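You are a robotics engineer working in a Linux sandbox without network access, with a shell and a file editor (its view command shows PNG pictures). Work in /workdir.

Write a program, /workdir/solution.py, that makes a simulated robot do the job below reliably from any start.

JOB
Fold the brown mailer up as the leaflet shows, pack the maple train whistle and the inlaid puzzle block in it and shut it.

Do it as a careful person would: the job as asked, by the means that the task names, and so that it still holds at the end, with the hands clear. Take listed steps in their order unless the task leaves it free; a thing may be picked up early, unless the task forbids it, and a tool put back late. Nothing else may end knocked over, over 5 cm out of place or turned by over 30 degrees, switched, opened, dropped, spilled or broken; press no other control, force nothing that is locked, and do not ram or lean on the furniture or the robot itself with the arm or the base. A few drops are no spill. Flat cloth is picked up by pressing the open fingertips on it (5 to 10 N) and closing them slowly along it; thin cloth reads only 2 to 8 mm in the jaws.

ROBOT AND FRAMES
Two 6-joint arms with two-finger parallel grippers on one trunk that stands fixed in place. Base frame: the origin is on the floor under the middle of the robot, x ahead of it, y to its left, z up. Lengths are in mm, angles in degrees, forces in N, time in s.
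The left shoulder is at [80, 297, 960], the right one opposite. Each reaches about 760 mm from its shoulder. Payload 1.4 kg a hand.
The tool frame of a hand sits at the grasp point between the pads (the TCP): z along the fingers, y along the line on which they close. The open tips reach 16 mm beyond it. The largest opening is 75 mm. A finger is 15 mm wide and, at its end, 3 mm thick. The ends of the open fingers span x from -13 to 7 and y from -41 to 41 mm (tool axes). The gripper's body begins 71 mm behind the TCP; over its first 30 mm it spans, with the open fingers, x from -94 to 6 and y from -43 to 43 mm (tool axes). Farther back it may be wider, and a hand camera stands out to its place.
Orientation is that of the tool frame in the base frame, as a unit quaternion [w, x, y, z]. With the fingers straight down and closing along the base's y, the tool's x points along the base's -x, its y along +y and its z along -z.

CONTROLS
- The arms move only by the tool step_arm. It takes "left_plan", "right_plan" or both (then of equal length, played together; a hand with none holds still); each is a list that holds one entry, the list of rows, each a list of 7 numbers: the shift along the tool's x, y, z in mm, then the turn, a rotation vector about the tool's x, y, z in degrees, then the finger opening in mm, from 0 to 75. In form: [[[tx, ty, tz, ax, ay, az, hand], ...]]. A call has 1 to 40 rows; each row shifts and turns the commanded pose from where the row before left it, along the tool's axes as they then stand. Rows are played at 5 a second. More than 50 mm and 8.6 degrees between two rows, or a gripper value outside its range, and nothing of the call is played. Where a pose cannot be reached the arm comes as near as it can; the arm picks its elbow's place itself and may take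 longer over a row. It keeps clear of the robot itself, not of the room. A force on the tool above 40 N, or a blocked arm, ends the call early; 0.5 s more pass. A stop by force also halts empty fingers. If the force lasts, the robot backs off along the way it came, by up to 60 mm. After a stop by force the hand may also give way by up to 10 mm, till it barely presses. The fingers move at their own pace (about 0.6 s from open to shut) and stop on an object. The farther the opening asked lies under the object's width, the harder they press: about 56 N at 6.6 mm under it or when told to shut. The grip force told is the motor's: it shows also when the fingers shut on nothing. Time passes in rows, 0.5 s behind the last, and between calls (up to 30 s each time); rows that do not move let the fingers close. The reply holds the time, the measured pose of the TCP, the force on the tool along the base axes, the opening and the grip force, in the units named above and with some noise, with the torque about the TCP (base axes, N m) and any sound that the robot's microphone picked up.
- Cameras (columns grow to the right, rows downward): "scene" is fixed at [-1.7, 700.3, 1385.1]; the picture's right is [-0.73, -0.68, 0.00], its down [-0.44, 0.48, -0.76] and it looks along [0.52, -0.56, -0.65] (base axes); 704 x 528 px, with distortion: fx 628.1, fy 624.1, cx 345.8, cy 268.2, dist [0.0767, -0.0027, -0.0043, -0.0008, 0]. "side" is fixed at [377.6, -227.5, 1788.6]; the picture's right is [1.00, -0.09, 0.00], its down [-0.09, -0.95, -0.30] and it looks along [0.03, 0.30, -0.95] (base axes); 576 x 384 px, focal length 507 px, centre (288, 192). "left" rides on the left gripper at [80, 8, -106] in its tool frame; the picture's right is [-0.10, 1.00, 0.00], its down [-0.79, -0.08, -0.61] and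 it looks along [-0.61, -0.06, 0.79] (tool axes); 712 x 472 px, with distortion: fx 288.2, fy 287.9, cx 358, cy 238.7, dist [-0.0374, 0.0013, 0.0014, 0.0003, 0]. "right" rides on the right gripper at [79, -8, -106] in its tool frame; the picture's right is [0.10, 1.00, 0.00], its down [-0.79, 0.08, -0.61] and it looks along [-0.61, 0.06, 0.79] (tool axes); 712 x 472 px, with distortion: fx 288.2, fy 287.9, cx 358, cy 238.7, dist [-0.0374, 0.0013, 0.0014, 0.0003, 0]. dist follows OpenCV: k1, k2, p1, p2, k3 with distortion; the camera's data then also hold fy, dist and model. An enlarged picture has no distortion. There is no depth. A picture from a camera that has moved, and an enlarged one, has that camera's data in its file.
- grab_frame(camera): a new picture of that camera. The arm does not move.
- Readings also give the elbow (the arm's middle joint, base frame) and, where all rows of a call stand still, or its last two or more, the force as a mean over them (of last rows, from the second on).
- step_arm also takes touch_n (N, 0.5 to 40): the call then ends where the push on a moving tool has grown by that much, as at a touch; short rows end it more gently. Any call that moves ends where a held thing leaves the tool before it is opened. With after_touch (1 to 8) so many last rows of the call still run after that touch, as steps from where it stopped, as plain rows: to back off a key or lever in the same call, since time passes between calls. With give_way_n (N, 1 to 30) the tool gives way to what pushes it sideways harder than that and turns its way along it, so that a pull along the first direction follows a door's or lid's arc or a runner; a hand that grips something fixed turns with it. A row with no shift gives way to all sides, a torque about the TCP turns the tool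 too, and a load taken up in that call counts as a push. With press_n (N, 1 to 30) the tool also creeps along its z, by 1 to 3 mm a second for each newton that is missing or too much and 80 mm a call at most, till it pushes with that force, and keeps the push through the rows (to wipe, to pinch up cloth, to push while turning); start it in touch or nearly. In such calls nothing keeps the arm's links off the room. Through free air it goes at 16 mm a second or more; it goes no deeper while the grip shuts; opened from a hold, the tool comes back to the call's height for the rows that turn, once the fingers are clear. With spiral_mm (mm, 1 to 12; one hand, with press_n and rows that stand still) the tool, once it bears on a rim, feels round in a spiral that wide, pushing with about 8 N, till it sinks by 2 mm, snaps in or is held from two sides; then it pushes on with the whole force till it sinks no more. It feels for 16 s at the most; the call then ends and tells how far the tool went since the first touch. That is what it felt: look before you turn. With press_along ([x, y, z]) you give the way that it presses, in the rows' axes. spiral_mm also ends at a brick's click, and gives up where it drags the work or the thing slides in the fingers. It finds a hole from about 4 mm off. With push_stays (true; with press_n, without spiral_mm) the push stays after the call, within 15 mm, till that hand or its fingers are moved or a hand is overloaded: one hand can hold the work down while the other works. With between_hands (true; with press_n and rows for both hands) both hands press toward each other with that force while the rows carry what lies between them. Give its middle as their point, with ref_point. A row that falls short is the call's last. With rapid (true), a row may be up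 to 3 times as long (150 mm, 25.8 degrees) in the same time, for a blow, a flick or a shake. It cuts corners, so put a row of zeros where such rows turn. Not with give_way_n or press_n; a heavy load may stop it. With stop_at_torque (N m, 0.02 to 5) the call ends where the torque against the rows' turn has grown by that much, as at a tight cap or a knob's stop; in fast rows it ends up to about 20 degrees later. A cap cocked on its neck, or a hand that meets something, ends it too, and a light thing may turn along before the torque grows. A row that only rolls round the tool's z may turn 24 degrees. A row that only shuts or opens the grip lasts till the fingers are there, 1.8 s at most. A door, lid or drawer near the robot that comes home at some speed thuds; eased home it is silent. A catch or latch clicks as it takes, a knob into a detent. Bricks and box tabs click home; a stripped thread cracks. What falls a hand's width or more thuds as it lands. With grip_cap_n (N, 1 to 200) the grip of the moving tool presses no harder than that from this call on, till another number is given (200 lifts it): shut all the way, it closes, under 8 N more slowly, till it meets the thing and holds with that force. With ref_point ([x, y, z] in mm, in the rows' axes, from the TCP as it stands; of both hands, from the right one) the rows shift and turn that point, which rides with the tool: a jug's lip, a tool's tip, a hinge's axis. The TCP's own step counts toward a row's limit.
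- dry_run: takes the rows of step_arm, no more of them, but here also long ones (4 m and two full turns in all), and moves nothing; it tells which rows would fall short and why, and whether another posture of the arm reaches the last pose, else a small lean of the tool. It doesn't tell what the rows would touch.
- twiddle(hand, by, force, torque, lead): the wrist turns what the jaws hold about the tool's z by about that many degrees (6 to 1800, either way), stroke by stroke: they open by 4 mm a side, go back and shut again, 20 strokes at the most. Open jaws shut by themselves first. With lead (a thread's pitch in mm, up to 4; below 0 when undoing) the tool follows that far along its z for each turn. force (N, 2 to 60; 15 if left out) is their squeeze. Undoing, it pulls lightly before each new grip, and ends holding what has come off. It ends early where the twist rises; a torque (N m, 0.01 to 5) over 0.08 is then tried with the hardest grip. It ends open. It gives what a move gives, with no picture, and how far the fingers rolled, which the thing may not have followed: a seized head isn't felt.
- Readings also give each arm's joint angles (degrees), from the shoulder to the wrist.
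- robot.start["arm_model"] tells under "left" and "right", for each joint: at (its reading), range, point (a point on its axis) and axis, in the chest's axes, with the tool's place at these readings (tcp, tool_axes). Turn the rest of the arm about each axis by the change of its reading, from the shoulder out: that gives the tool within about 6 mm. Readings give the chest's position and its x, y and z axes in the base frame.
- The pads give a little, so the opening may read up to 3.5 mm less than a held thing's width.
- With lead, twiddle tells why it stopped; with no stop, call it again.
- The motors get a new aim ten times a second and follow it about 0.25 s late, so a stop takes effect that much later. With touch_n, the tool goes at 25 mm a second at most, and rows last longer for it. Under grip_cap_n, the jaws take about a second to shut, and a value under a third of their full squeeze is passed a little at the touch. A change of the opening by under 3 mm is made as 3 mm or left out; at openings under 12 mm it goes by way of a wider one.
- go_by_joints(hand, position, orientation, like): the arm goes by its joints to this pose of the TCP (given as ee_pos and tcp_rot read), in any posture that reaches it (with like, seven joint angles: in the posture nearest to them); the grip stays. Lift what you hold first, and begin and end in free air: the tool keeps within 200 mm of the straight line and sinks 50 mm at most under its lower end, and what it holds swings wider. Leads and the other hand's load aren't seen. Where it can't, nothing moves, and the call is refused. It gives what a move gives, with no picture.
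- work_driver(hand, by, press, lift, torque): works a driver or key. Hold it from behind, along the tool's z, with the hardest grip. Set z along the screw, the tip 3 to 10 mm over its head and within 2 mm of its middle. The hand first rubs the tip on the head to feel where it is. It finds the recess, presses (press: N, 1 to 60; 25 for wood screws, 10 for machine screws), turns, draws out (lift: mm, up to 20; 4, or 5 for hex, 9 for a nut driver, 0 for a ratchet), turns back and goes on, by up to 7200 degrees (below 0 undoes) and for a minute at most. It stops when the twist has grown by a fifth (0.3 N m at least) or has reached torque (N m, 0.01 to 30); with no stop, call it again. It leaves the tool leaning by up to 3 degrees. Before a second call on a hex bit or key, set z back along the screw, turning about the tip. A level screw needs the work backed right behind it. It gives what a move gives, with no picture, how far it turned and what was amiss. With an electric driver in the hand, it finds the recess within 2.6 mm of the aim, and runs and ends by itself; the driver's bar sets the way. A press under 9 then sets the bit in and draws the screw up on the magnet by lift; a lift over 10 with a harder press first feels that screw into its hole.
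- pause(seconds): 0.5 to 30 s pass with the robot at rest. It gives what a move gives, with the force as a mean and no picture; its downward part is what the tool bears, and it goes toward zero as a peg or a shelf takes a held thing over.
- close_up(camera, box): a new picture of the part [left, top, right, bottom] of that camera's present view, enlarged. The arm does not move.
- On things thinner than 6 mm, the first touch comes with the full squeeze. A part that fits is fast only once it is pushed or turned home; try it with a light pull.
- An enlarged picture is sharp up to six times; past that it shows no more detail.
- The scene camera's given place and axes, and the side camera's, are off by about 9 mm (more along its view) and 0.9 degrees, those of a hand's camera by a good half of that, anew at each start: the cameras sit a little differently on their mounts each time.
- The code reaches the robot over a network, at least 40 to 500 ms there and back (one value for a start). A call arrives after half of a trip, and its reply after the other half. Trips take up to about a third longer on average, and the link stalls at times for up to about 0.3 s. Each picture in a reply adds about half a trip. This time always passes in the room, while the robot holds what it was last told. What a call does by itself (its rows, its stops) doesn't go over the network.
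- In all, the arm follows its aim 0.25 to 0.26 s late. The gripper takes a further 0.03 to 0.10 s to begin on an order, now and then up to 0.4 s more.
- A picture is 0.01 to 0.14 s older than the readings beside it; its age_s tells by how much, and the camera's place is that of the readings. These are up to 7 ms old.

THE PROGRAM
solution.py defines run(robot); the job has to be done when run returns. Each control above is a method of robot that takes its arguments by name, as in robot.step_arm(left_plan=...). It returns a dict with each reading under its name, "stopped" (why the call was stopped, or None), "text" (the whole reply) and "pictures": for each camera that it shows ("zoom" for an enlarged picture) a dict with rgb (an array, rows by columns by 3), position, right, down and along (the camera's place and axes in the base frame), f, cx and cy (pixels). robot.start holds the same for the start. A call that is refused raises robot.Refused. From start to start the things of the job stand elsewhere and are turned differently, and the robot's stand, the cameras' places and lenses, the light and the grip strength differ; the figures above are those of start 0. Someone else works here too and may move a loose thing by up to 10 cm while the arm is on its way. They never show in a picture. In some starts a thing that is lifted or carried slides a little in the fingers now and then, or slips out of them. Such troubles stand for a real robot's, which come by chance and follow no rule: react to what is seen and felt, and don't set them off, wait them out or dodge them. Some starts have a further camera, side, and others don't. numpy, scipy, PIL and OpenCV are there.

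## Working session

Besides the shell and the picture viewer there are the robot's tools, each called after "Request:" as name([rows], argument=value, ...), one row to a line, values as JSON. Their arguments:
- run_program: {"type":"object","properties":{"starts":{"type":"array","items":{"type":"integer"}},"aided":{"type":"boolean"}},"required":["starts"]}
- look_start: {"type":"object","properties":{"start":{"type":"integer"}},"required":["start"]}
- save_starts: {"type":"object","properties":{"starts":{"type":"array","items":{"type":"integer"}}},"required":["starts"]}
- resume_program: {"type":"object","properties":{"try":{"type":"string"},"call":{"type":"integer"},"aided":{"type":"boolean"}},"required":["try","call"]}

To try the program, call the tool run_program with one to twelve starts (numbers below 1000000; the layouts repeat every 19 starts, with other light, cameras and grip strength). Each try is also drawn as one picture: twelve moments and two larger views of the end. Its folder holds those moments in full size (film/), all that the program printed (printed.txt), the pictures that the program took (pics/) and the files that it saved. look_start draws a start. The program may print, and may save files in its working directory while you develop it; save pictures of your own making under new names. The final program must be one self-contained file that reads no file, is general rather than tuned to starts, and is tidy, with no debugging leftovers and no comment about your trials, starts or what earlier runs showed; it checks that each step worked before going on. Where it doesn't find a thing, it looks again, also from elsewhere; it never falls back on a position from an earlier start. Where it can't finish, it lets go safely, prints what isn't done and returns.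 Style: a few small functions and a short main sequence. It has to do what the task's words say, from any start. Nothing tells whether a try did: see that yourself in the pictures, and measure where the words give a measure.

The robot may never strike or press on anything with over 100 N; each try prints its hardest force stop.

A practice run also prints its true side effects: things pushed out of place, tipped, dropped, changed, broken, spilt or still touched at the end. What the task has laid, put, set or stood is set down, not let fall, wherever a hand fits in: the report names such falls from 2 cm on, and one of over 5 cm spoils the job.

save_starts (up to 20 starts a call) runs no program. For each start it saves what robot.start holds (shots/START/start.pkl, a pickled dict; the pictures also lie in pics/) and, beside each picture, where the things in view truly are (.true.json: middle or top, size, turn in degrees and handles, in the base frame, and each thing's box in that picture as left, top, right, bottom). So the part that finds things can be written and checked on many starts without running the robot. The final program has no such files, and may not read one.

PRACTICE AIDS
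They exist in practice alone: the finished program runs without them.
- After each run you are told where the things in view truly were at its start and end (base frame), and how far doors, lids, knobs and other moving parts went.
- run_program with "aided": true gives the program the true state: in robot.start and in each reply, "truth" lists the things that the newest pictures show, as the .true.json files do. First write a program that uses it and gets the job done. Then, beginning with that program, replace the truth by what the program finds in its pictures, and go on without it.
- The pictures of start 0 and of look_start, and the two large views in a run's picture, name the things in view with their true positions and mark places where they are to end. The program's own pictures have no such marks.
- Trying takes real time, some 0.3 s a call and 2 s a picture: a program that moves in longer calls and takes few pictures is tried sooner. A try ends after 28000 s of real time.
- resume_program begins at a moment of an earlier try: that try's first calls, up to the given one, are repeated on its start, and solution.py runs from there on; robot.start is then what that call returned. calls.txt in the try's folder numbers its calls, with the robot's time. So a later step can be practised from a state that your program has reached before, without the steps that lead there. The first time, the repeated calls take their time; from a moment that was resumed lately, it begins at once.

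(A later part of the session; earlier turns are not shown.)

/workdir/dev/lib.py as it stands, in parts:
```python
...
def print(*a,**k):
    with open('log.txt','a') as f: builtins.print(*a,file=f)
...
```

```bash
cd /workdir; cat src/f_*.py dev/harness.py dev/exp.py dev/plan.py; cat solution.py
```

```text
# ---------------------------------------------------------------- getting about without knocking anything

PARKED = vec(-45, -15, 110, 70, 90, 0)
PLATFORM_FRONT, PLATFORM_TOP = 162.0, 872.0
# Balls (x, y, z, radius) that fill a finger, measured from its pad, and the gripper's body.
FINGER_BALLS = np.array([
    (6, 1, 14, 2), (-2, 1, 14, 2), (5, 2, 3, 3), (-12, 2, 3, 3), (4, 3, -10, 4), (-23, 3, -10, 4), (2, 6, -24, 6),
    (-35, 6, -24, 6), (-16, 6, -24, 6), (-1, 10, -40, 9), (-25, 10, -40, 9), (-50, 10, -40, 9), (-4, 14, -59, 12),
    (-30, 14, -59, 12), (-56, 14, -59, 12), (-82, 14, -60, 12)], float)
BODY_BALLS = np.array(
    [(x, y, -81, 13) for x in (-83, -57, -31, -5) for y in (-32, 0, 32)] + [(-44, 0, z, 33) for z in (-110, -145, -180)]
    + [(x, 0, -123, 12) for x in (5, 30, 55)] + [(87, 0, -118, 22)], float)


def touch(point, rotation, opening=0, finger=0, push=(0, 0, 0)):
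    """The waypoint that has a fingertip (finger 1 or -1 along the tool's y) or the spot between them at a point."""
    tip = FINGERTIP + finger * (opening / 2 + 1) * Y
    return Way(pose(vec(*point) - rotation @ tip, rotation), opening, tuple(push))


def arm_balls(arm, joints, opening):
    """Centres and radii of balls that fill the gripper and the forearm."""
    finger = FINGER_BALLS + (0, opening / 2, 0, 0)
    gripper = np.vstack([finger, finger * (1, -1, 1, 1), BODY_BALLS])
    (_, _, elbow, bend, wrist, _), axes, _ = linkage(arm.side, joints)
    links = np.vstack([np.linspace(elbow, bend, 6), (bend + wrist) / 2, wrist + 40 * arm.side * axes[4]])
    return np.vstack([apply(arm.tool_at(joints), gripper[:, :3]), links]), np.r_[gripper[:, 3], [42] * len(links)]


def ease(arm, way):
    """How far inside their limits the joints are at a waypoint (degrees), or the gripper off the platform (mm)."""
    body = apply(way.tool, [(8, 0, 16), (100, 0, -120), (-44, 0, -190)] +
                 [(x, y, -80) for x in (-94, 6) for y in (-64, 64)])
    room = np.maximum(body[:, 0] - PLATFORM_FRONT, body[:, 2] - PLATFORM_TOP).min()
    return min(joint_margin(arm.joints_for(way.tool)), room)


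def easiest(arm, choices, enough=12):
    """Of some lists of waypoints, the first that the arm can take with ease, or else the easiest."""
    return max(choices, key=lambda ways: min(enough, *(ease(arm, way) for way in ways)))


class Room:
    """What one arm has to keep clear of: the mailer, the table and what lies on it, the leaflet, the other arm."""

    def __init__(self, rig, arm):
        other = rig.arms[-arm.side]
        self.arm, self.far_end = arm, rig.far_end
        self.other, self.other_radii = arm_balls(other, other.goal, max(other.opening, other.width))
        self.panels = {name: inverse(panel) for name, panel in panel_poses(rig.belief.place, rig.belief.angles).items()}

    def gap(self, joints, opening):
        centres, radii = arm_balls(self.arm, joints, opening)
        x, _, z = centres.T
        gaps = [z - TABLE - 15, np.maximum(x - PLATFORM_FRONT, z - PLATFORM_TOP), self.far_end + 0.3 * (z - TABLE) - x,
                (np.linalg.norm(centres[:, None] - self.other, axis=2) - self.other_radii).min(1)]
        for name, back in self.panels.items():
            local = apply(back, centres)
            gaps.append(np.hypot(np.maximum(outside_by(name, local), 0), local[:, 2] - BOARD / 2) - BOARD / 2)
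        return (np.min(gaps, 0) - radii).min()


def route(rig, arm, way, wanted=22):
    """Joint angles that lead to a waypoint by the shortest of some detours that keeps clear of everything."""
    room, opening = Room(rig, arm), max(arm.opening, way.opening)
    low, high = JOINT_LOW + 4, JOINT_HIGH - 4

    def stations(joints):
        tool = arm.tool_at(joints)
        away = unit((tool[:3, 3] - apply(rig.belief.place, (60, 0, 0))) * (1, 1, 0))
        return [joints] + [np.clip(arm.joints_for(pose(up * Z + aside) @ tool), low, high) for up in (50, 110, 190, 280)
                           for aside in (0, 70 * away, -60 * tool[:3, 2], -70 * X)]

    nodes = stations(arm.goal) + stations(np.clip(arm.joints_for(way.tool), JOINT_LOW, JOINT_HIGH))
    first, last = 0, len(nodes) // 2
    ends = [(apply(arm.tool_at(nodes[end]), FINGERTIP), room.gap(nodes[end], opening)) for end in (first, last)]

    @cache
    def lack(a, b):
        worst = 0
        for joints in np.linspace(nodes[a], nodes[b], 3 + int(abs(nodes[a] - nodes[b]).max() / 2.5))[1:-1]:
            tip = apply(arm.tool_at(joints), FINGERTIP)
            needed = min(wanted, *(gap - 2 + 0.15 * np.linalg.norm(tip - end) for end, gap in ends))
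            worst = max(worst, needed - room.gap(joints, opening))
        return worst

    def length(path):
        return sum(np.linalg.norm((nodes[a] - nodes[b]) * (3, 3, 2, 1.5, 1, 0.5)) for a, b in zip(path, path[1:]))

    paths = sorted(((first, a, b, last) for a in range(last) for b in range(last, len(nodes))), key=length)
    for allowed in (0, 6, 14, 30):
        for start, a, b, end in paths:
            if lack(start, a) <= allowed and lack(b, end) <= allowed and lack(a, b) <= allowed:
                return [nodes[a], nodes[b], nodes[end]]
    raise Unfinished(f"the {arm.name} hand finds no free way")


def travel(rig, arm, way):
    """Take a hand through free air to a waypoint."""
    ways, before = [], arm.goal
    for joints in route(rig, arm, way):
        count = 1 + int(abs(joints - before).max() / 8)
        ways += [Way(arm.tool_at(between), way.opening) for between in np.linspace(before, joints, count + 1)[1:]]
        before = joints
    rig.move({arm: ways}, pace=45, rest=2)


def park(rig, arm):
    travel(rig, arm, Way(arm.tool_at(PARKED), arm.opening))


# ---------------------------------------------------------------- looking

HAND_CAMERA, GAZE = vec(80, 0, -106), unit(vec(-0.25, 0, 1))


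def viewpoint(target, distance, rotation):
    return Way(pose(target - rotation @ (HAND_CAMERA + distance * GAZE), rotation), 75)


def calibrate(rig, arm):
    """Learn an arm's errors from pictures of the flat blank, taken in varied postures."""
    target = apply(rig.belief.place, (20, 50 * arm.side, 0))
    bearing = np.degrees(np.arctan2(*(target - shoulder(arm.side))[1::-1]))
    for swerve, pitch, roll, distance in ((0, 85, 0, 300), (-40, 70, -75, 240), (50, 60, -50, 230),
                                          (0, 60, 0, 220), (-50, 60, 50, 230), (40, 70, 75, 240)):
        ways = [viewpoint(target, distance + farther, aim(bearing + swerve * share, pitch, roll))
                for share in (1, 0.6, 0.3, 0) for farther in (0, 40, 80)]
        ways = [way for way in ways if ease(arm, way) > 3]
        if ways:
            travel(rig, arm, ways[0])
            rig.look(arm.name)
"""dev harness round the core: logging, truth, marks for resume"""
import sys,os,re,pickle,copy,builtins,glob,time
sys.path.insert(0,'/workdir/dev')
import core
from core import *
import model, geo
np.set_printoptions(precision=1,suppress=True,linewidth=190)
def log(*a):
    with open('log.txt','a') as f: builtins.print(*a,file=f)
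def say(*a): log(*a); builtins.print(*a)
TRUE={'front wall':'front','back wall':'back','lid':'lid','tuck flap':'tuck'}
SHORT={'front':'F','back':'B','lid':'lid','tuck':'tuck'}
for s,k in (('left','L'),('right','R')):
    for a,b_,c in (('outer wall','outer','O'),('wall top','rim','T'),('inner wall','inner','I'),('front ear','front ear','f'),('back ear','back ear','b'),('lid wing','wing','W')):
        TRUE[f'{s} {a}']=f'{s} {b_}'; SHORT[f'{s} {b_}']=k+c
class Dev(Rig):
    def __init__(s,robot):
        super().__init__(robot); s.n=0; s.truth={}; s.marks={}; s.note(robot.start); s.t=0; s.keep=[]
    def note(s,r):
        for t in r.get('truth',[]) or []: s.truth[t['name'].replace('brown mailer ','')]=t
    def call(s,control,**k):
        s.n+=1
        if s.robot is None:
            for a in s.arms.values(): a.joints=a.goal; a.reading=linkage(a.side,a.goal)[2]; a.width=a.opening
            return {'stopped':None,'text':''}
        try: r=super().call(control,**k)
        except s.robot.Refused as e:
            log('REFUSED',s.n,e); s.n-=1; raise
        s.note(r); s.t=r.get('time',s.t)
        if control not in('grab_frame','close_up'):
            for l in r['text'].split('\n'):
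                if l.strip() and not re.match(r'(time|stops so far|left_|right_|chest|(left|right) joints allow)',l): log('   >>',s.n,l[:260])
        return r
    def look(s,camera):
        if s.robot is not None: return super().look(camera)
    def picture(s,camera):
        if s.robot is None: return
        p=super().picture(camera)
        os.makedirs('obs',exist_ok=True)
        data={k:v for k,v in p.data.items() if k!='rgb'}
        pickle.dump(dict(n=s.n,camera=camera,data=data,reading={a.side:a.reading for a in s.arms.values()},width={a.side:a.width for a in s.arms.values()},belief=copy.deepcopy(s.belief),truth=copy.deepcopy(s.truth)),open(f'obs/{s.n:03d}.pkl','wb'))
        return p
    def move(s,paths,*a,**k):
        worst=(99,); cur={arm:arm.way for arm in s.arms.values()}; low=(99,)
        for leg in range(max(map(len,paths.values()))):
            nxt={arm:(paths[arm][min(leg,len(paths[arm])-1)] if arm in paths else cur[arm]) for arm in cur}
            for arm in paths:
                q=arm.joints_for(nxt[arm].tool); low=min(low,(round(joint_margin(q)),leg,arm.name,q.round().tolist()))
            if np.linalg.norm(nxt[s.left].tool[:3,3]-nxt[s.right].tool[:3,3])<330 and (leg%2==0 or leg==max(map(len,paths.values()))-1):
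                worst=min(worst,(round(model.arm_gap(nxt[s.left].tool,nxt[s.left].opening,nxt[s.right].tool,nxt[s.right].opening)),leg))
            cur=nxt
        for arm in paths:
            g=min(model.body_gap(arm.name,w.tool) for w in paths[arm][::2]+paths[arm][-1:])
            if g<5: log('!! platform',s.n+1,arm.name,round(g))
        if worst[0]<8: log('!! hands gap',s.n+1,worst)
        if low[0]<0: log('!! reach',s.n+1,low)
        return super().move(paths,*a,**k)
    def fake(s,name,a):
        if s.robot is None: s.truth[{v:k for k,v in TRUE.items()}[name]]={'now':a}; s.belief.reset(name,a,.05)
    def true_angles(s): return {TRUE[k]:t['now'] for k,t in s.truth.items() if k in TRUE}
    def true_place(s):
        m=s.truth['brown mailer']; return vec(*m['centre'][:2],wrapped(m['yaw']+90,180))
    def state(s):
        if 'brown mailer' not in s.truth: return ''
        a=s.true_angles(); m=s.truth['brown mailer']
        return ' '.join(f'{SHORT[k]}={a[k]:.0f}' for k in HINGES if abs(a.get(k,0))>0.6)+f" | {s.true_place()} z{m['centre'][2]:.0f} t{m.get('tilt')}"
    def tip(s,arm,finger=0): return apply(inverse(s.belief.place)@arm.tool,FINGERTIP+finger*(arm.width/2+1)*Y)
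    def st(s,tag,*arms,finger=0):
        log(f'[{s.n}] {tag}',*[f'{a.name[0]}{s.tip(a,finger)} F{(s.belief.place[:3,:3].T@a.force).round().astype(int)} w{a.width:.0f}' for a in arms],s.state())
    def mark(s,name):
        s.marks[name]=pickle.dumps({k:v for k,v in s.__dict__.items() if k not in('robot','marks')})
        pickle.dump(s.marks,open('marks.pkl','wb')); say('MARK',name,s.n,f't={s.t:.0f}',s.state())
    def sync(s,doubt=0.05):
        "take the angles and the place's change from the truth"
        for k,v in s.true_angles().items(): s.belief.reset(k,v,doubt)
        s.belief.mean[s.belief.slots['place']]=s.true_place()+s.gauge
    def set_gauge(s): s.gauge=s.belief['place']-s.true_place(); log('gauge',s.gauge)
    def gaps(s,arm,way=None,lim=8):
        M=arm.tool if way is None else way.tool
        return model.box_gaps(M,arm.width if way is None else way.opening,{SHORT[k]:v for k,v in s.belief.angles.items()},s.belief.place,arm.name,lim)
def resume(robot,run,name):
    marks=pickle.load(open(glob.glob(f'/workdir/runs/{run}*')[0]+'/marks.pkl','rb'))
    s=Dev.__new__(Dev); s.__dict__.update(pickle.loads(marks[name])); s.robot=robot; s.marks={name:marks[name]}; s.far_end=getattr(s,'far_end',710)
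    for a in s.arms.values() if robot else ():
        before=a.reading; a.read(robot.start) if 'left_ee_pos' in robot.start else None
        if abs(before-a.reading).max()>1: say('RESUME MISMATCH',a.name,before[:3,3],a.reading[:3,3])
    return s
def begin(robot):
    rig=Dev(robot); rig.belief.reset('place',rig.true_place(),(1,1,.3))
    rig.far_end=apply(rig.belief.place,[(286,70,0),(286,-70,0)])[:,0].max()+10
    for arm in rig.arms.values(): park(rig,arm)
    for arm in (rig.left,rig.right):
        calibrate(rig,arm); park(rig,arm); log(arm.name,rig.belief[arm.name],rig.belief.doubt(arm.name))
    rig.set_gauge()
    if 'side' in robot.start['pictures']: rig.picture('side')
    return rig
"""experiment helpers"""
from plan import *
def crease(b,name):
    p=PANELS[name]; return panel_poses(b.place,b.angles)[p.parent]@pose(p.hinge*(1,1,0),axes_from(Z,np.cross(p.axis,Z)))
def pry(rig,arm,name,y,width,f=12,cap=6,tilt=-3.5,op0=75,D=10,top=45,end=-1.5,height=80):
    rig.sync(); C=crease(rig.belief,name); y=y*np.sum(PANELS[name].axis)
    def A(lean,z,op,f=0,cmd=None,h=None):
        h=h or hd; rot=turn(Y,lean)@aim(*h); fin=np.sign(rot[0,1])
        w=touch((D,y,z),rot,op,fin,(0,0,-f)).within(C)
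        return w if cmd is None else replace(w,opening=cmd)
    mg=lambda h:min(ease(arm,A(l,3,75,h=h)) for l in (0,top))
    hd=max([(h,p) for p in (90,80,100,70,110,60,120,50) for h in(90,-90)],key=lambda h:min(mg(h),15)); log('pry',name,hd,round(mg(hd)))
    fin=np.sign(aim(*hd)[0,1])
    def st(t): log(t,*[apply(inverse(C)@arm.tool,FINGERTIP+k*fin*(arm.width/2)*Y) for k in (1,-1)],arm.width,(C[:3,:3].T@arm.force).round(),rig.state())
    travel(rig,arm,A(tilt,15,op0)); rig.settle(arm)
    rig.move({arm:[A(tilt,3,op0),A(tilt,3,op0,f)]},pace=6,rest=2); st('down')
    w=width+D
    rig.move({arm:[A(tilt,3,w,f,0)]*2+[A(l,3,w,f,0) for l in np.linspace(tilt,end,10)]},rest=1,grip_cap_n=cap); st('shut')
    w=arm.width if rig.robot else w
    rig.move({arm:[A(a,3,w-a/15,f,0) for a in (4,8,12,top)]},pace=12); st(top)
    rig.move({arm:[A(top,3,75,3),A(top,15,75)]},rest=2,grip_cap_n=200)
    rig.move({arm:[A(20,70,75)]},rest=2); st('up')
def pinch_fold(rig,arm,wall,side,G,path,height=90,f=3):
    "path: (a,e[,place]) or a number of seconds"
    rig.sync(); place=rig.belief['place'].copy(); ang=rig.belief.angles; ear=f'{HAND[side]} {wall} ear'
    def W(a,e,pl,op=0,f=0): return Way(panel_poses(PL(*pl),{**ang,wall:a,ear:e})[ear]@G,op,(0,0,-f))
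    first=W(*path[0][:2],place,30); now=W(ang[wall],ang[ear],place).tool
    anchor=vec(0,0,-7); n=first.tool[:3,1]*np.sign(first.tool[2,1])
    at=first.shifted(apply(now,anchor)-apply(first.tool,anchor)+7*n)
    tip=min(apply(at.tool,FINGERTIP+k*17*Y)[2] for k in(1,-1))-TABLE; log('tip height',tip)
    if tip<2: at=at.shifted(at.tool[:3,2]*(2-tip)/at.tool[2,2])
    out=at.shifted(-30*now[:3,2])
    travel(rig,arm,out); rig.settle(arm); rig.st('out',arm)
    rig.move({arm:[at]},pace=8,rest=2); rig.st('at',arm)
    rig.move({arm:[at.toward(replace(first,opening=0),k/4) for k in(1,2,3,4)]},pace=8,rest=3,grip_cap_n=200); rig.st('shut',arm)
    last=vec(*path[0][:2],*place); top=0
    for p in path[1:]:
        if np.isscalar(p): rig.call('pause',seconds=p); rig.st('held',arm); continue
        new=vec(*p[:2],*(p[2] if len(p)>2 else last[2:])); push=f if new[0]>top else 1.5; top=max(top,new[0])
        rig.move({arm:[W(q[0],q[1],q[2:],0,push) for q in np.linspace(last,new,4)[1:]]},pace=12,rest=1); last=new
        if rig.robot: rig.sync()
        rig.st(p,arm)
    w=replace(arm.way,opening=24,push=(0,0,0))
    rig.move({arm:[w]},rest=3); rig.st('open',arm)
    rig.move({arm:[w.shifted(35*Z-10*w.tool[:3,2])]},pace=12,rest=1); rig.st('away',arm)
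    if not rig.robot: rig.belief.reset('place',last[2:],.1); rig.fake(wall,.63*top-6.6); rig.truth['brown mailer']={'centre':[*last[2:4],741],'yaw':last[4]-90}

def ear_tip(side,wall,a,e,r=34,d=38,off=4):
    "point on the ear's outer face, box frame"
    sx=1 if wall=='back' else -1; ear=f'{HAND[side]} {wall} ear'
    M=panel_poses(np.eye(4),{**FLAT,wall:a,ear:e})[ear]
    return apply(M,(sx*(59+r),side*(95+d),-off)),M[:3,2]
"""offline feasibility helpers"""
import sys; sys.path.insert(0,'/workdir/dev')
from harness import *
LAY=[(315,253,-24),(330,99,-13),(371,273,8),(468,237,37),(332,276,16),(389,175,-37),(397,57,-13),(264,111,3),(329,240,22),(409,166,8),(467,205,32),(356,51,-6),(367,205,-21),(299,222,-5),(303,160,7),(418,30,4),(325,108,4),(472,242,-39),(276,164,26)]
def PL(x,y,h): return pose((x,y,TABLE),turn(Z,h))
FLAT={k:0. for k in HINGES}
E0=np.zeros(15)
def margin(side,tool): return joint_margin(readings_for(side,tool,E0))
_c={}
def cloud(g):
    g=round(g)
    if g not in _c:
        P=model.gripper_parts(g); _c[g]=(np.vstack([P['f+'][::3],P['f-'][::3]]),np.vstack([P[k][::2] for k in model.BODY]))
    return _c[g]
def dist(name,M,pts):
    L=apply(inverse(M),pts); d2=outside_by(name,L); dz=abs(L[:,2]-1.5)-1.5
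    return np.where((d2<0)&(dz<0),np.maximum(d2,dz),np.hypot(np.maximum(d2,0),np.maximum(dz,0))).min()
def gaps(tool,g,ang,touching=()):
    "tool in box frame"
    f,b=(apply(tool,c) for c in cloud(g)); al=np.vstack([f,b]); out={'table':al[:,2].min()}
    for k,M in panel_poses(np.eye(4),ang).items(): out[k]=dist(k,M,b if k in touching else al)
    return out
def worst(d): k=min(d,key=d.get); return round(d[k]),SHORT.get(k,k)
def platform(tool):
    body=apply(tool,[(8,0,16),(100,0,-120),(-44,0,-190)]+[(x,y,-80) for x in(-94,6) for y in(-64,64)])
    return np.maximum(body[:,0]-160,body[:,2]-872).min()
def grasp(sx,side,r,d,phi,flip):
    c,s=cos_sin(phi)
    return pose((sx*(59+r),side*(95+d),1.5),axes_from(-vec(sx*c,side*s,0),flip*vec(sx*s,-side*c,0)))
def run(robot):
    def z(n,w): return [[[0]*6+[w]]*n]
    def show(r): print(r['left_gripper_width'],r['left_finger_force'])
    show(robot.start)
    robot.grab_frame(camera='left'); robot.close_up(camera='left',box=[230,100,490,330])
    show(robot.step_arm(left_plan=z(3,0)))
    show(robot.step_arm(left_plan=z(3,14)))
    show(robot.step_arm(left_plan=z(4,0)))
    robot.close_up(camera='left',box=[230,100,490,330])
```

```bash
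cd /workdir; cat runs/034_start9/printed.txt; ls runs/034_start9 runs/034_start9/pics; cat runs/033_start9/solution.py; cut -c1-200 runs/033_start9/log.txt | head -90; cat dev/last.sh dev/dry.py dev/mont.py
```

```text
5.8 9.0
5.8 8.9
14.5 3.2
5.4 7.3
runs/034_start9:
calls.txt
film
film.png
pics
printed.txt
solution.py

runs/034_start9/pics:
084_left.json
084_left.png
085_zoom.json
085_zoom.png
090_zoom.json
090_zoom.png
import sys; sys.path.insert(0,'/workdir/dev')
from exp import *
def run(robot):
    rig=resume(robot,'031','stage1'); L,R=rig.left,rig.right
    pinch_fold(rig,L,'back',1,grasp(1,1,40,34,40,1),[(55,10),(70,10),(90,0),(110,-10),(130,-25),(145,-30),(145,-30,(375,165,6)),20,(120,-20),(98,-10)])
    rig.mark('B')
    for k in range(3):
        pry(rig,L,'right front ear',-83,55.3,top=52); rig.fake('right front ear',30)
        if rig.true_angles()['right front ear']>20: break
    else: return
    park(rig,L)
    rig.mark('pried')
    pinch_fold(rig,R,'front',-1,grasp(-1,-1,40,36,55,-1),[(28,35),(45,30),(65,15),(90,0),(120,-20),(145,-30),25,(120,-20),(96,-10)])
    rig.mark('F')
tip height 18.09752102963762
[56] out l[100.6 124.5  44.6] F[-2  0  2] w30 B=22 Lb=32 | [336. 159.  14.] z742 t0
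[57] at l[ 83.5 109.7  27.5] F[ 2  1 -2] w30 B=22 Lb=30 | [336. 159.  14.] z742 t0
[58] shut l[ 75.  114.1  31.3] F[ 2  0 -1] w5 B=45 Lb=13 | [328. 156.  11.] z742 t1
[59] (70, 10) l[ 72.7 118.5  33.1] F[ 2 -1  1] w6 B=58 Lb=13 | [327. 156.  12.] z742 t0
[60] (90, 0) l[ 62.5 119.3  34.2] F[2 0 1] w6 B=79 Lb=5 | [327. 156.  11.] z741 t0
[61] (110, -10) l[ 55.7 119.3  33.6] F[0 1 2] w5 B=100 Lb=-5 | [326. 155.  11.] z742 t0
[62] (130, -25) l[ 48.6 117.1  32. ] F[1 1 2] w5 B=121 Lb=-19 | [327. 156.  11.] z742 t0
[63] (145, -30) l[ 43.6 117.1  28.9] F[1 0 2] w5 B=135 Lb=-23 | [325. 155.  10.] z741 t0
[64] (145, -30, (375, 165, 6)) l[ 41.9 117.   26.7] F[-2  0  3] w2 B=138 lid=1 LO=1 Lf=1 Lb=-20 Rb=-5 | [341. 167.  -7.] z742 t0
[65] held l[ 42.5 117.6  26.6] F[-2 -1  3] w2 B=138 lid=1 Lf=1 Lb=-20 Rb=-6 | [341. 167.  -7.] z741 t0
[66] (120, -20) l[ 47.3 118.2  27.6] F[-2 -1  2] w2 B=117 lid=1 LO=1 Lf=1 Lb=-3 Rb=-1 | [338. 180. -13.] z743 t1
[67] (98, -10) l[ 52.7 120.9  33. ] F[-1 -1  3] w2 B=99 lid=1 LO=2 LT=4 LI=2 Lf=1 Rb=-1 | [360. 173.  -6.] z762 t8
[68] open l[ 52.  119.7  33.9] F[-2 -1  1] w24 B=84 lid=1 LT=1 LI=1 Lf=1 Lb=2 Rb=-1 | [358. 176.  -6.] z741 t0
[69] away l[ 48.1 125.9  74.8] F[ 0 -1 -1] w24 B=80 lid=1 LT=1 LI=1 Lf=1 Lb=2 Rb=-1 | [356. 176.  -5.] z741 t0
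MARK B 69 t=176 B=80 lid=1 LT=1 LI=1 Lf=1 Lb=2 Rb=-1 | [356. 176.  -5.] z741 t0
pry right front ear (-90, 100) 32
down [ 8.2 79.4  8.9] [-66.5  79.7   4.7] 74.8 [ 2.  2. 11.] B=80 lid=1 LT=1 LI=1 Lf=1 Lb=2 Rb=-1 | [356. 176.  -5.] z741 t0
shut [-1.7 77.2  7.1] [-57.6  77.2   6.5] 55.9 [-3. -1.  9.] B=80 lid=1 LT=1 LI=1 Lf=1 Lb=2 Rf=1 Rb=-1 | [356. 173.  -4.] z742 t0
52 [ 4.5 76.   6.6] [ 4.5 76.   6.6] 0.0 [-2.  1.  5.] B=71 LT=1 LI=1 Lf=1 Lb=2 Rb=-1 | [358. 176.  -5.] z742 t0
up [ 8.1 80.  76.9] [-62.   80.2 103.5] 75.0 [ 0.  1. -1.] B=71 LT=1 LI=1 Lf=1 Lb=2 Rb=-1 | [358. 177.  -5.] z741 t0
pry right front ear (-90, 100) 33
down [ 8.5 80.   8.9] [-66.2  80.6   4.3] 74.8 [ 2.  1. 15.] B=71 LT=1 LI=1 Lf=1 Lb=2 Rb=-1 | [358. 177.  -5.] z741 t0
shut [-1.2 78.5  6.6] [-57.9  78.6   5.3] 56.7 [-3.  1. 11.] B=71 LT=1 LI=1 Lf=1 Lb=2 Rf=1 Rb=-1 | [357. 174.  -4.] z742 t0
52 [ 1.7 77.8  6.2] [-14.1  78.8  25.4] 24.9 [-3. -0.  6.] B=71 LT=1 LI=1 Lf=1 Lb=2 Rf=7 Rb=-1 | [358. 175.  -4.] z741 t0
up [ 8.8 82.9 71.3] [-61.5  82.7  96.9] 74.8 [ 1.  1. -1.] B=71 LT=1 LI=1 Lf=1 Lb=2 Rf=7 Rb=-1 | [358. 176.  -5.] z742 t0
pry right front ear (-90, 100) 33
down [ 7.6 80.9  8.9] [-66.8  81.1   4.4] 74.5 [ 2. -1. 16.] B=71 LT=1 LI=1 Lf=1 Lb=2 Rf=7 Rb=-1 | [358. 176.  -5.] z742 t0
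shut [-0.5 79.5  6.7] [-56.7  79.5   5.2] 56.2 [-4. -0. 12.] B=71 LT=1 LI=1 Lf=1 Lb=2 Rf=8 Rb=-1 | [357. 174.  -4.] z742 t0
52 [ 3.  79.1  7.5] [-26.3  79.8  47. ] 49.2 [-3. -1. 10.] B=71 LT=1 LI=1 Lf=1 Lb=2 Rf=65 Rb=-1 | [359. 175.  -5.] z742 t0
up [10.8 86.5 71.3] [-59.6  86.8  97. ] 75.0 [ 1.  0. -1.] B=71 LT=1 LI=1 Lf=1 Lb=2 Rf=30 Rb=-1 | [359. 175.  -6.] z741 t0
MARK pried 96 t=240 B=71 LT=1 LI=1 Lf=1 Lb=2 Rf=30 Rb=-1 | [359. 175.  -6.] z741 t0
tip height -0.9817888882575971
!! platform 97 right -57
   >> 97 right hand out of reach, approached as far as the arm can: row 29 (row 29: the arm would meet the robot's body; short by 10.0 mm and 2.0 degrees)
[97] out r[ -54.6 -167.4   32.2] F[0 0 1] w30 B=71 LT=1 LI=1 Lf=1 Lb=2 Rf=30 Rb=-1 | [359. 175.  -6.] z741 t0
!! platform 98 right -38
   >> 98 right hand out of reach, approached as far as the arm can: row 3 (row 3: the arm would meet the robot's body; short by 3.0 mm and 1.0 degrees)
[98] at r[ -57.7 -155.5   27.2] F[ 4 -3  3] w30 B=71 LT=1 LI=1 Lf=1 Lb=2 Rf=30 Rb=-1 | [359. 175.  -6.] z741 t0
!! platform 99 right -34
   >> 99 right hand out of reach, approached as far as the arm can: row 1 (row 1: the arm would meet the robot's body; short by 10.0 mm and 2.0 degrees)
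[99] shut r[ -57.7 -155.3   27.1] F[ 3 -3  3] w30 B=71 LT=1 LI=1 Lf=1 Lb=2 Rf=30 Rb=-1 | [359. 175.  -6.] z741 t0
!! platform 100 right -19
   >> 100 right hand out of reach, approached as far as the arm can: row 1 (row 1: the arm would meet the robot's body; short by 11.0 mm and 3.0 degrees)
[100] (45, 30) r[ -57.8 -155.2   27.1] F[ 5 -2  2] w0 B=71 LT=1 LI=1 Lf=1 Lb=2 Rf=30 Rb=-1 | [359. 175.  -6.] z741 t0
!! platform 101 right -1
[101] (65, 15) r[ -74.3 -145.6    6.7] F[-1  0  1] w0 B=70 LT=1 LI=1 Lf=1 Lb=2 Rf=28 Rb=-1 | [361. 185. -10.] z741 t0
[102] (90, 0) r[ -68.2 -146.3    6.8] F[-1 -1  1] w0 B=70 LT=1 LI=1 Lf=1 Lb=2 Rf=29 Rb=-1 | [362. 186. -10.] z741 t0
[103] (120, -20) r[ -61.3 -142.7   10. ] F[-1 -1  2] w0 B=70 LT=1 LI=1 Lf=1 Lb=2 Rf=29 Rb=-1 | [363. 186. -10.] z741 t0
[104] (145, -30) r[ -50.9 -136.5    7.6] F[-1 -1  0] w0 B=70 LT=1 LI=1 Lf=1 Lb=2 Rf=29 Rb=-1 | [363. 186. -10.] z741 t0
[105] held r[ -50.1 -136.2    7.7] F[-1 -1  1] w0 B=70 LT=1 LI=1 Lf=1 Lb=2 Rf=29 Rb=-1 | [363. 186. -10.] z741 t0
[106] (120, -20) r[ -59.7 -137.2   15.6] F[ 1  1 -1] w0 B=70 LT=1 LI=1 Lf=1 Lb=2 Rf=29 Rb=-1 | [363. 186. -10.] z741 t0
[107] (96, -10) r[ -64.3 -141.    13.2] F[ 1  1 -2] w0 B=70 LT=1 LI=1 Lf=1 Lb=2 Rf=28 Rb=-1 | [362. 186. -11.] z741 t0
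[108] open r[ -62.  -137.2   18.8] F[ 0  0 -2] w24 B=70 LT=1 LI=1 Lf=1 Lb=2 Rf=28 Rb=-1 | [356. 188. -14.] z741 t0
[109] away r[ -59.6 -140.8   63.5] F[ 0  2 -1] w24 B=70 LT=1 LI=1 Lf=1 Lb=2 Rf=28 Rb=-1 | [356. 188. -14.] z741 t0
MARK F 109 t=291 B=70 LT=1 LI=1 Lf=1 Lb=2 Rf=28 Rb=-1 | [356. 188. -14.] z741 t0
d=$(ls -dt /workdir/runs/${2}* | head -1); echo $d; cut -c1-${1:-200} $d/log.txt
import sys,os; os.makedirs('/tmp/dry',exist_ok=True); os.chdir('/tmp/dry'); open('log.txt','w'); sys.path.insert(0,'/workdir')
import solution
try: solution.run(None)
finally: print(''.join(l[:200].rstrip()+'\n' for l in open('log.txt') if l.startswith('!!') or '-a' in sys.argv))
#!/usr/bin/env python3
"""mont.py [run] [-c cols] [-w width] [-n numbers,..] : montage of the pictures a run took"""
import sys,glob,cv2,numpy as np,argparse,os
ap=argparse.ArgumentParser(); ap.add_argument('run',nargs='?'); ap.add_argument('-c',type=int,default=3); ap.add_argument('-w',type=int,default=528); ap.add_argument('-r',default=None); ap.add_argument('-g',default='pics/*.png'); ap.add_argument('-o',default='m'); ap.add_argument('--gamma',type=float,default=1)
a=ap.parse_args()
run=sorted(glob.glob('/workdir/runs/*'),key=os.path.getmtime)[-1] if not a.run else glob.glob(f'/workdir/runs/{a.run}*')[0]
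fs=[f for f in sorted(glob.glob(run+'/'+a.g)) if not os.path.basename(f).startswith('000_')]
if a.r: fs=eval('fs['+a.r+']') if ':' in a.r else [fs[int(i)] for i in a.r.split(',')]
H=a.w*3//4; ims=[]
for f in fs:
    im=cv2.imread(f); k=min(a.w/im.shape[1],H/im.shape[0]); im=cv2.resize(im,None,fx=k,fy=k,interpolation=cv2.INTER_AREA)
    if a.gamma!=1: im=(255*(im/255.)**a.gamma).astype(np.uint8)
    c=np.zeros((H,a.w,3),np.uint8); c[:im.shape[0],:im.shape[1]]=im[:H,:a.w]; cv2.putText(c,os.path.basename(f)[:-4],(4,16),0,0.55,(0,0,255),2); ims.append(c)
while len(ims)%a.c: ims.append(np.zeros_like(ims[0]))
cv2.imwrite(f'/workdir/my/{a.o}.png',np.vstack([np.hstack(ims[i:i+a.c]) for i in range(0,len(ims),a.c)])); print(run,len(fs))
```

View /workdir/start0/pics/000_scene.png

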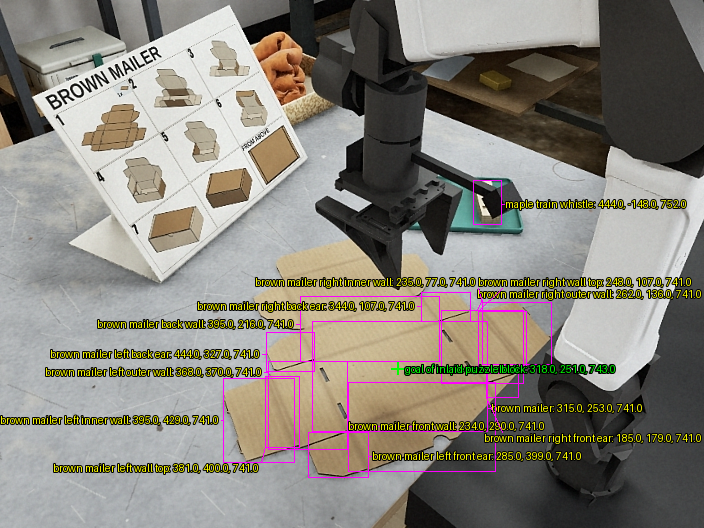

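```bash
cd /workdir; tail -12 runs/034_start9/calls.txt | cut -c1-220; echo; sed -n 20,62p runs/033_start9/calls.txt | cut -c1-200
```

```text
54 130.9 s step_arm
55 132.0 s step_arm
56 133.0 s step_arm
57 134.9 s step_arm
58 136.9 s step_arm
59 138.4 s step_arm
60 138.5 s grab_frame
61 138.7 s close_up
62 140.1 s step_arm
63 141.3 s step_arm
64 147.5 s step_arm
65 147.7 s close_up

20 52.6 s step_arm
21 52.8 s grab_frame
22 57.7 s step_arm
23 57.8 s grab_frame
24 61.3 s step_arm
25 61.4 s grab_frame
26 66.9 s step_arm
27 67.0 s grab_frame
28 70.8 s step_arm
29 71.9 s step_arm
30 72.9 s step_arm
31 74.6 s step_arm
32 77.8 s step_arm
33 81.0 s step_arm
34 82.7 s step_arm
35 84.9 s step_arm
36 87.4 s step_arm
37 88.5 s step_arm
38 89.5 s step_arm
39 91.2 s step_arm
40 94.4 s step_arm
41 97.3 s step_arm
42 98.9 s step_arm
43 101.0 s step_arm
44 105.7 s step_arm
45 107.5 s step_arm
46 109.6 s step_arm
47 112.5 s step_arm
48 114.3 s step_arm
49 116.2 s step_arm
50 117.8 s step_arm
51 119.6 s step_arm
52 121.0 s step_arm
53 122.7 s step_arm
54 130.9 s step_arm
55 132.0 s step_arm
56 133.0 s step_arm
57 134.9 s step_arm
58 136.9 s step_arm
59 138.4 s step_arm
60 140.4 s step_arm
61 142.5 s step_arm
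62 144.6 s step_arm
```

```bash
cd /workdir; cat > solution.py <<'E'
def run(robot):
    def z(n,w): return [[[0]*6+[w]]*n]
    def show(t,r): print(t,r['left_gripper_width'],r['left_finger_force'],r['time'], [l for l in r['text'].split('\n') if l and not l.startswith(('left_','right_','time','chest'))])
    show('s',robot.start)
    show('200',robot.step_arm(left_plan=z(6,0),grip_cap_n=200))
    show('p',robot.pause(seconds=3))
    show('60',robot.step_arm(left_plan=z(6,0),grip_cap_n=60))
    show('open',robot.step_arm(left_plan=z(4,14),grip_cap_n=60))
    show('60',robot.step_arm(left_plan=z(8,0),grip_cap_n=60))
    show('open',robot.step_arm(left_plan=z(4,14),grip_cap_n=200))
    show('200',robot.step_arm(left_plan=z(8,0)))
    show('p',robot.pause(seconds=3))
E
```

```text
(no output)
```

Request:
resume_program(try="033_start9", call=59, aided=true)

```text
start 9: the program ran to its end; ended at 167 s after 8 calls; force stops 0; side effects: toy mailer left back ear is still touched; picture: runs/035_start9/film.png
truly, at the start (base frame, mm): brown mailer middle [409.0, 166.0, 741.0], turned -82.0 degrees; maple train whistle middle [441.0, -247.0, 752.0], turned -82.0 degrees; brown mailer inside top [413.0, 167.0, 743.0], turned -82.0 degrees; inlaid puzzle block middle [528.0, -239.0, 752.0], turned -89.0 degrees; brown mailer front wall middle [322.0, 154.0, 741.0], turned to 0.0 degrees (shut 90.0, open 0.0); brown mailer right front ear middle [340.0, 34.0, 741.0], turned to -0.0 degrees (shut 90.0, open 0.0); brown mailer left front ear middle [305.0, 274.0, 741.0], turned to -0.0 degrees (shut 90.0, open 0.0); brown mailer right outer wall middle [427.0, 40.0, 741.0], turned to -0.0 degrees (shut 90.0, open 0.0); brown mailer right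 wall top middle [432.0, 7.0, 741.0], turned to 0.0 degrees (shut 90.0, open 0.0); brown mailer left outer wall middle [390.0, 293.0, 741.0], turned to -0.0 degrees (shut 90.0, open 0.0); brown mailer back wall middle [497.0, 179.0, 741.0], turned to -0.0 degrees (shut 90.0, open 0.0); brown mailer right inner wall middle [437.0, -25.0, 741.0], turned to 0.0 degrees (shut 90.0, open 0.0); brown mailer left wall top middle [386.0, 326.0, 741.0], turned to 0.0 degrees (shut 90.0, open 0.0); brown mailer right back ear middle [513.0, 59.0, 741.0], turned to 0.0 degrees (shut 90.0, open 0.0); brown mailer left inner wall middle [381.0, 357.0, 741.0], turned to 0.0 degrees (shut 90.0, open 0.0); brown mailer left back ear middle [478.0, 299.0, 741.0], turned to 0.0 degrees (shut 90.0, open 0.0)
truly, at the end (base frame, mm): brown mailer middle [323.0, 161.0, 743.0], turned -84.0 degrees; maple train whistle middle [441.0, -247.0, 752.0], turned -82.0 degrees; brown mailer inside top [326.0, 161.0, 745.0], turned -84.0 degrees; inlaid puzzle block middle [528.0, -239.0, 752.0], turned -89.0 degrees; brown mailer left back ear middle [373.0, 287.0, 774.0], turned to 16.6 degrees (shut 90.0, open 0.0); brown mailer left outer wall middle [308.0, 288.0, 743.0], turned to 0.2 degrees (shut 90.0, open 0.0); brown mailer left wall top middle [304.0, 321.0, 743.0], turned to 0.0 degrees (shut 90.0, open 0.0); brown mailer left lid wing middle [419.0, 281.0, 851.0], turned to 0.2 degrees (shut 90.0, open 0.0); brown mailer left inner wall middle [301.0, 353.0, 743.0], turned to 0.0 degrees (shut 90.0, open 0.0); brown mailer back wall middle [394.0, 169.0, 772.0], turned to 62.4 degrees (shut 90.0, open 0.0); brown mailer left front ear middle [222.0, 271.0, 741.0], turned to 0.1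 degrees (shut 90.0, open 0.0); brown mailer lid middle [431.0, 173.0, 850.0], turned to 0.8 degrees (shut 90.0, open 0.0); brown mailer front wall middle [235.0, 151.0, 741.0], turned to 0.7 degrees (shut 90.0, open 0.0); brown mailer tuck flap middle [466.0, 178.0, 926.0], turned to -0.0 degrees (shut 90.0, open 0.0); brown mailer right back ear middle [407.0, 49.0, 771.0], turned to 0.1 degrees (shut 90.0, open 0.0); brown mailer right lid wing middle [444.0, 65.0, 851.0], turned to 0.0 degrees (shut 90.0, open 0.0)
truly, parts that move: brown mailer front wall turns from 90 (shut) to 0 (open) degrees: 0 at the start, 0 to 0.7 on the way, 0.7 at the end; brown mailer right front ear turns from 90 (shut) to 0 (open) degrees: -0 at the start, -0 to -0 on the way, -0 at the end; brown mailer left front ear turns from 90 (shut) to 0 (open) degrees: -0 at the start, -0 to 0.1 on the way, 0.1 at the end; brown mailer right outer wall turns from 90 (shut) to 0 (open) degrees: -0 at the start, -0 to -0 on the way, -0 at the end; brown mailer right wall top turns from 90 (shut) to 0 (open) degrees: 0 at the start, 0 to 0 on the way, 0 at the end; brown mailer left outer wall turns from 90 (shut) to 0 (open) degrees: -0 at the start, -0 to 0.3 on the way, 0.2 at the end; brown mailer back wall turns from 90 (shut) to 0 (open) degrees: -0 at the start, -0 to 62.4 on the way, 62.4 at the end; brown mailer right inner wall turns from 90 (shut) to 0 (open) degrees: 0 at the start, 0 to 0 on the way, 0 at the end
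s 5.8 9.0 138.4 ["left joints allow a turn about the tool's z of: [220.0, -20.0]"]
200 5.8 9.3 140.2 ["left joints allow a turn about the tool's z of: [220.0, -20.0]"]
p 5.8 8.7 143.8 []
60 5.8 9.1 145.7 ["left joints allow a turn about the tool's z of: [220.0, -20.0]"]
open 14.4 2.7 147.3 ["left joints allow a turn about the tool's z of: [220.0, -20.0]"]
60 5.2 7.0 154.4 ["left joints allow a turn about the tool's z of: [220.0, -20.0]"]
open 12.4 3.8 156.0 ["left joints allow a turn about the tool's z of: [220.0, -20.0]"]
200 3.6 9.0 163.1 ["left joints allow a turn about the tool's z of: [220.0, -20.0]"]
p 3.4 8.5 166.7 []
```

```bash
cd /workdir; cat > solution.py <<'E'
def run(robot):
    def z(n,w,d=0): return [[[0,0,d,0,0,0,w]]*n]
    T=[0]
    def show(t,r): print(t,r['left_gripper_width'],r['left_finger_force'],round(r['time']-T[0],1)); T[0]=r['time']
    show('shut',robot.step_arm(left_plan=z(4,0)))
    show('open',robot.step_arm(left_plan=z(4,30)))
    show('shut moving',robot.step_arm(left_plan=z(4,0,1)))
    show('open',robot.step_arm(left_plan=z(4,30)))
    show('cap6',robot.step_arm(left_plan=z(4,0,-1),grip_cap_n=6))
    show('p',robot.pause(seconds=2))
    show('open 200',robot.step_arm(left_plan=z(4,30,1),grip_cap_n=200))
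    show('shut',robot.step_arm(left_plan=z(4,0)))
    show('open',robot.step_arm(left_plan=z(4,30)))
    show('shut moving 200',robot.step_arm(left_plan=z(4,0,-1),grip_cap_n=200))
    show('p',robot.pause(seconds=2))
    show('open',robot.step_arm(left_plan=z(4,30)))
    show('shut moving 40',robot.step_arm(left_plan=z(4,0,1),grip_cap_n=40))
    show('p',robot.pause(seconds=2))
E
```

```text
(no output)
```

Request:
resume_program(try="020_start9", call=27, aided=true)

```text
start 9: the program ran to its end; ended at 92 s after 14 calls; force stops 0; side effects: none; picture: runs/036_start9/film.png
truly, at the start (base frame, mm): brown mailer middle [409.0, 166.0, 741.0], turned -82.0 degrees; maple train whistle middle [441.0, -247.0, 752.0], turned -82.0 degrees; brown mailer inside top [413.0, 167.0, 743.0], turned -82.0 degrees; inlaid puzzle block middle [528.0, -239.0, 752.0], turned -89.0 degrees; brown mailer front wall middle [322.0, 154.0, 741.0], turned to 0.0 degrees (shut 90.0, open 0.0); brown mailer right front ear middle [340.0, 34.0, 741.0], turned to -0.0 degrees (shut 90.0, open 0.0); brown mailer left front ear middle [305.0, 274.0, 741.0], turned to -0.0 degrees (shut 90.0, open 0.0); brown mailer right outer wall middle [427.0, 40.0, 741.0], turned to -0.0 degrees (shut 90.0, open 0.0); brown mailer right wall top middle [432.0, 7.0, 741.0], turned to 0.0 degrees (shut 90.0, open 0.0); brown mailer left outer wall middle [390.0, 293.0, 741.0], turned to -0.0 degrees (shut 90.0, open 0.0); brown mailer back wall middle [497.0, 179.0, 741.0], turned to -0.0 degrees (shut 90.0, open 0.0); brown mailer right inner wall middle [437.0, -25.0, 741.0], turned to 0.0 degrees (shut 90.0, open 0.0); brown mailer left wall top middle [386.0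, 326.0, 741.0], turned to 0.0 degrees (shut 90.0, open 0.0); brown mailer right back ear middle [513.0, 59.0, 741.0], turned to 0.0 degrees (shut 90.0, open 0.0); brown mailer left inner wall middle [381.0, 357.0, 741.0], turned to 0.0 degrees (shut 90.0, open 0.0); brown mailer left back ear middle [478.0, 299.0, 741.0], turned to 0.0 degrees (shut 90.0, open 0.0)
truly, at the end (base frame, mm): brown mailer middle [409.0, 166.0, 741.0], turned -82.0 degrees; maple train whistle middle [441.0, -247.0, 752.0], turned -82.0 degrees; brown mailer inside top [413.0, 167.0, 743.0], turned -82.0 degrees; inlaid puzzle block middle [528.0, -239.0, 752.0], turned -89.0 degrees; brown mailer left inner wall middle [381.0, 357.0, 741.0], turned to 0.0 degrees (shut 90.0, open 0.0); brown mailer left front ear middle [305.0, 274.0, 741.0], turned to -0.0 degrees (shut 90.0, open 0.0); brown mailer left wall top middle [386.0, 326.0, 741.0], turned to 0.0 degrees (shut 90.0, open 0.0); brown mailer left outer wall middle [390.0, 293.0, 741.0], turned to -0.0 degrees (shut 90.0, open 0.0); brown mailer left back ear middle [478.0, 299.0, 741.0], turned to 0.0 degrees (shut 90.0, open 0.0); brown mailer front wall middle [322.0, 154.0, 741.0], turned to 0.0 degrees (shut 90.0, open 0.0); order tray middle [486.0, -243.0, 746.0], turned -85.0 degrees
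truly, parts that move: brown mailer front wall turns from 90 (shut) to 0 (open) degrees: 0 at the start, 0 to 0 on the way, 0 at the end; brown mailer right front ear turns from 90 (shut) to 0 (open) degrees: -0 at the start, -0 to -0 on the way, -0 at the end; brown mailer left front ear turns from 90 (shut) to 0 (open) degrees: -0 at the start, -0 to -0 on the way, -0 at the end; brown mailer right outer wall turns from 90 (shut) to 0 (open) degrees: -0 at the start, -0 to -0 on the way, -0 at the end; brown mailer right wall top turns from 90 (shut) to 0 (open) degrees: 0 at the start, 0 to 0 on the way, 0 at the end; brown mailer left outer wall turns from 90 (shut) to 0 (open) degrees: -0 at the start, -0 to -0 on the way, -0 at the end; brown mailer back wall turns from 90 (shut) to 0 (open) degrees: -0 at the start, -0 to -0 on the way, -0 at the end; brown mailer right inner wall turns from 90 (shut) to 0 (open) degrees: 0 at the start, 0 to 0 on the way, 0 at the end
shut 0.0 34.7 69.0
open 30.0 0.1 1.6
shut moving 0.0 40.5 1.4
open 30.0 0.0 1.7
cap6 11.5 0.0 1.4
p 0.0 9.7 2.7
open 200 30.0 0.0 1.4
shut 0.0 40.4 1.6
open 30.0 0.0 1.7
shut moving 200 0.0 40.8 1.4
p 0.0 40.6 2.7
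open 30.0 0.1 1.6
shut moving 40 0.0 31.5 1.4
p 0.0 30.8 2.7
```

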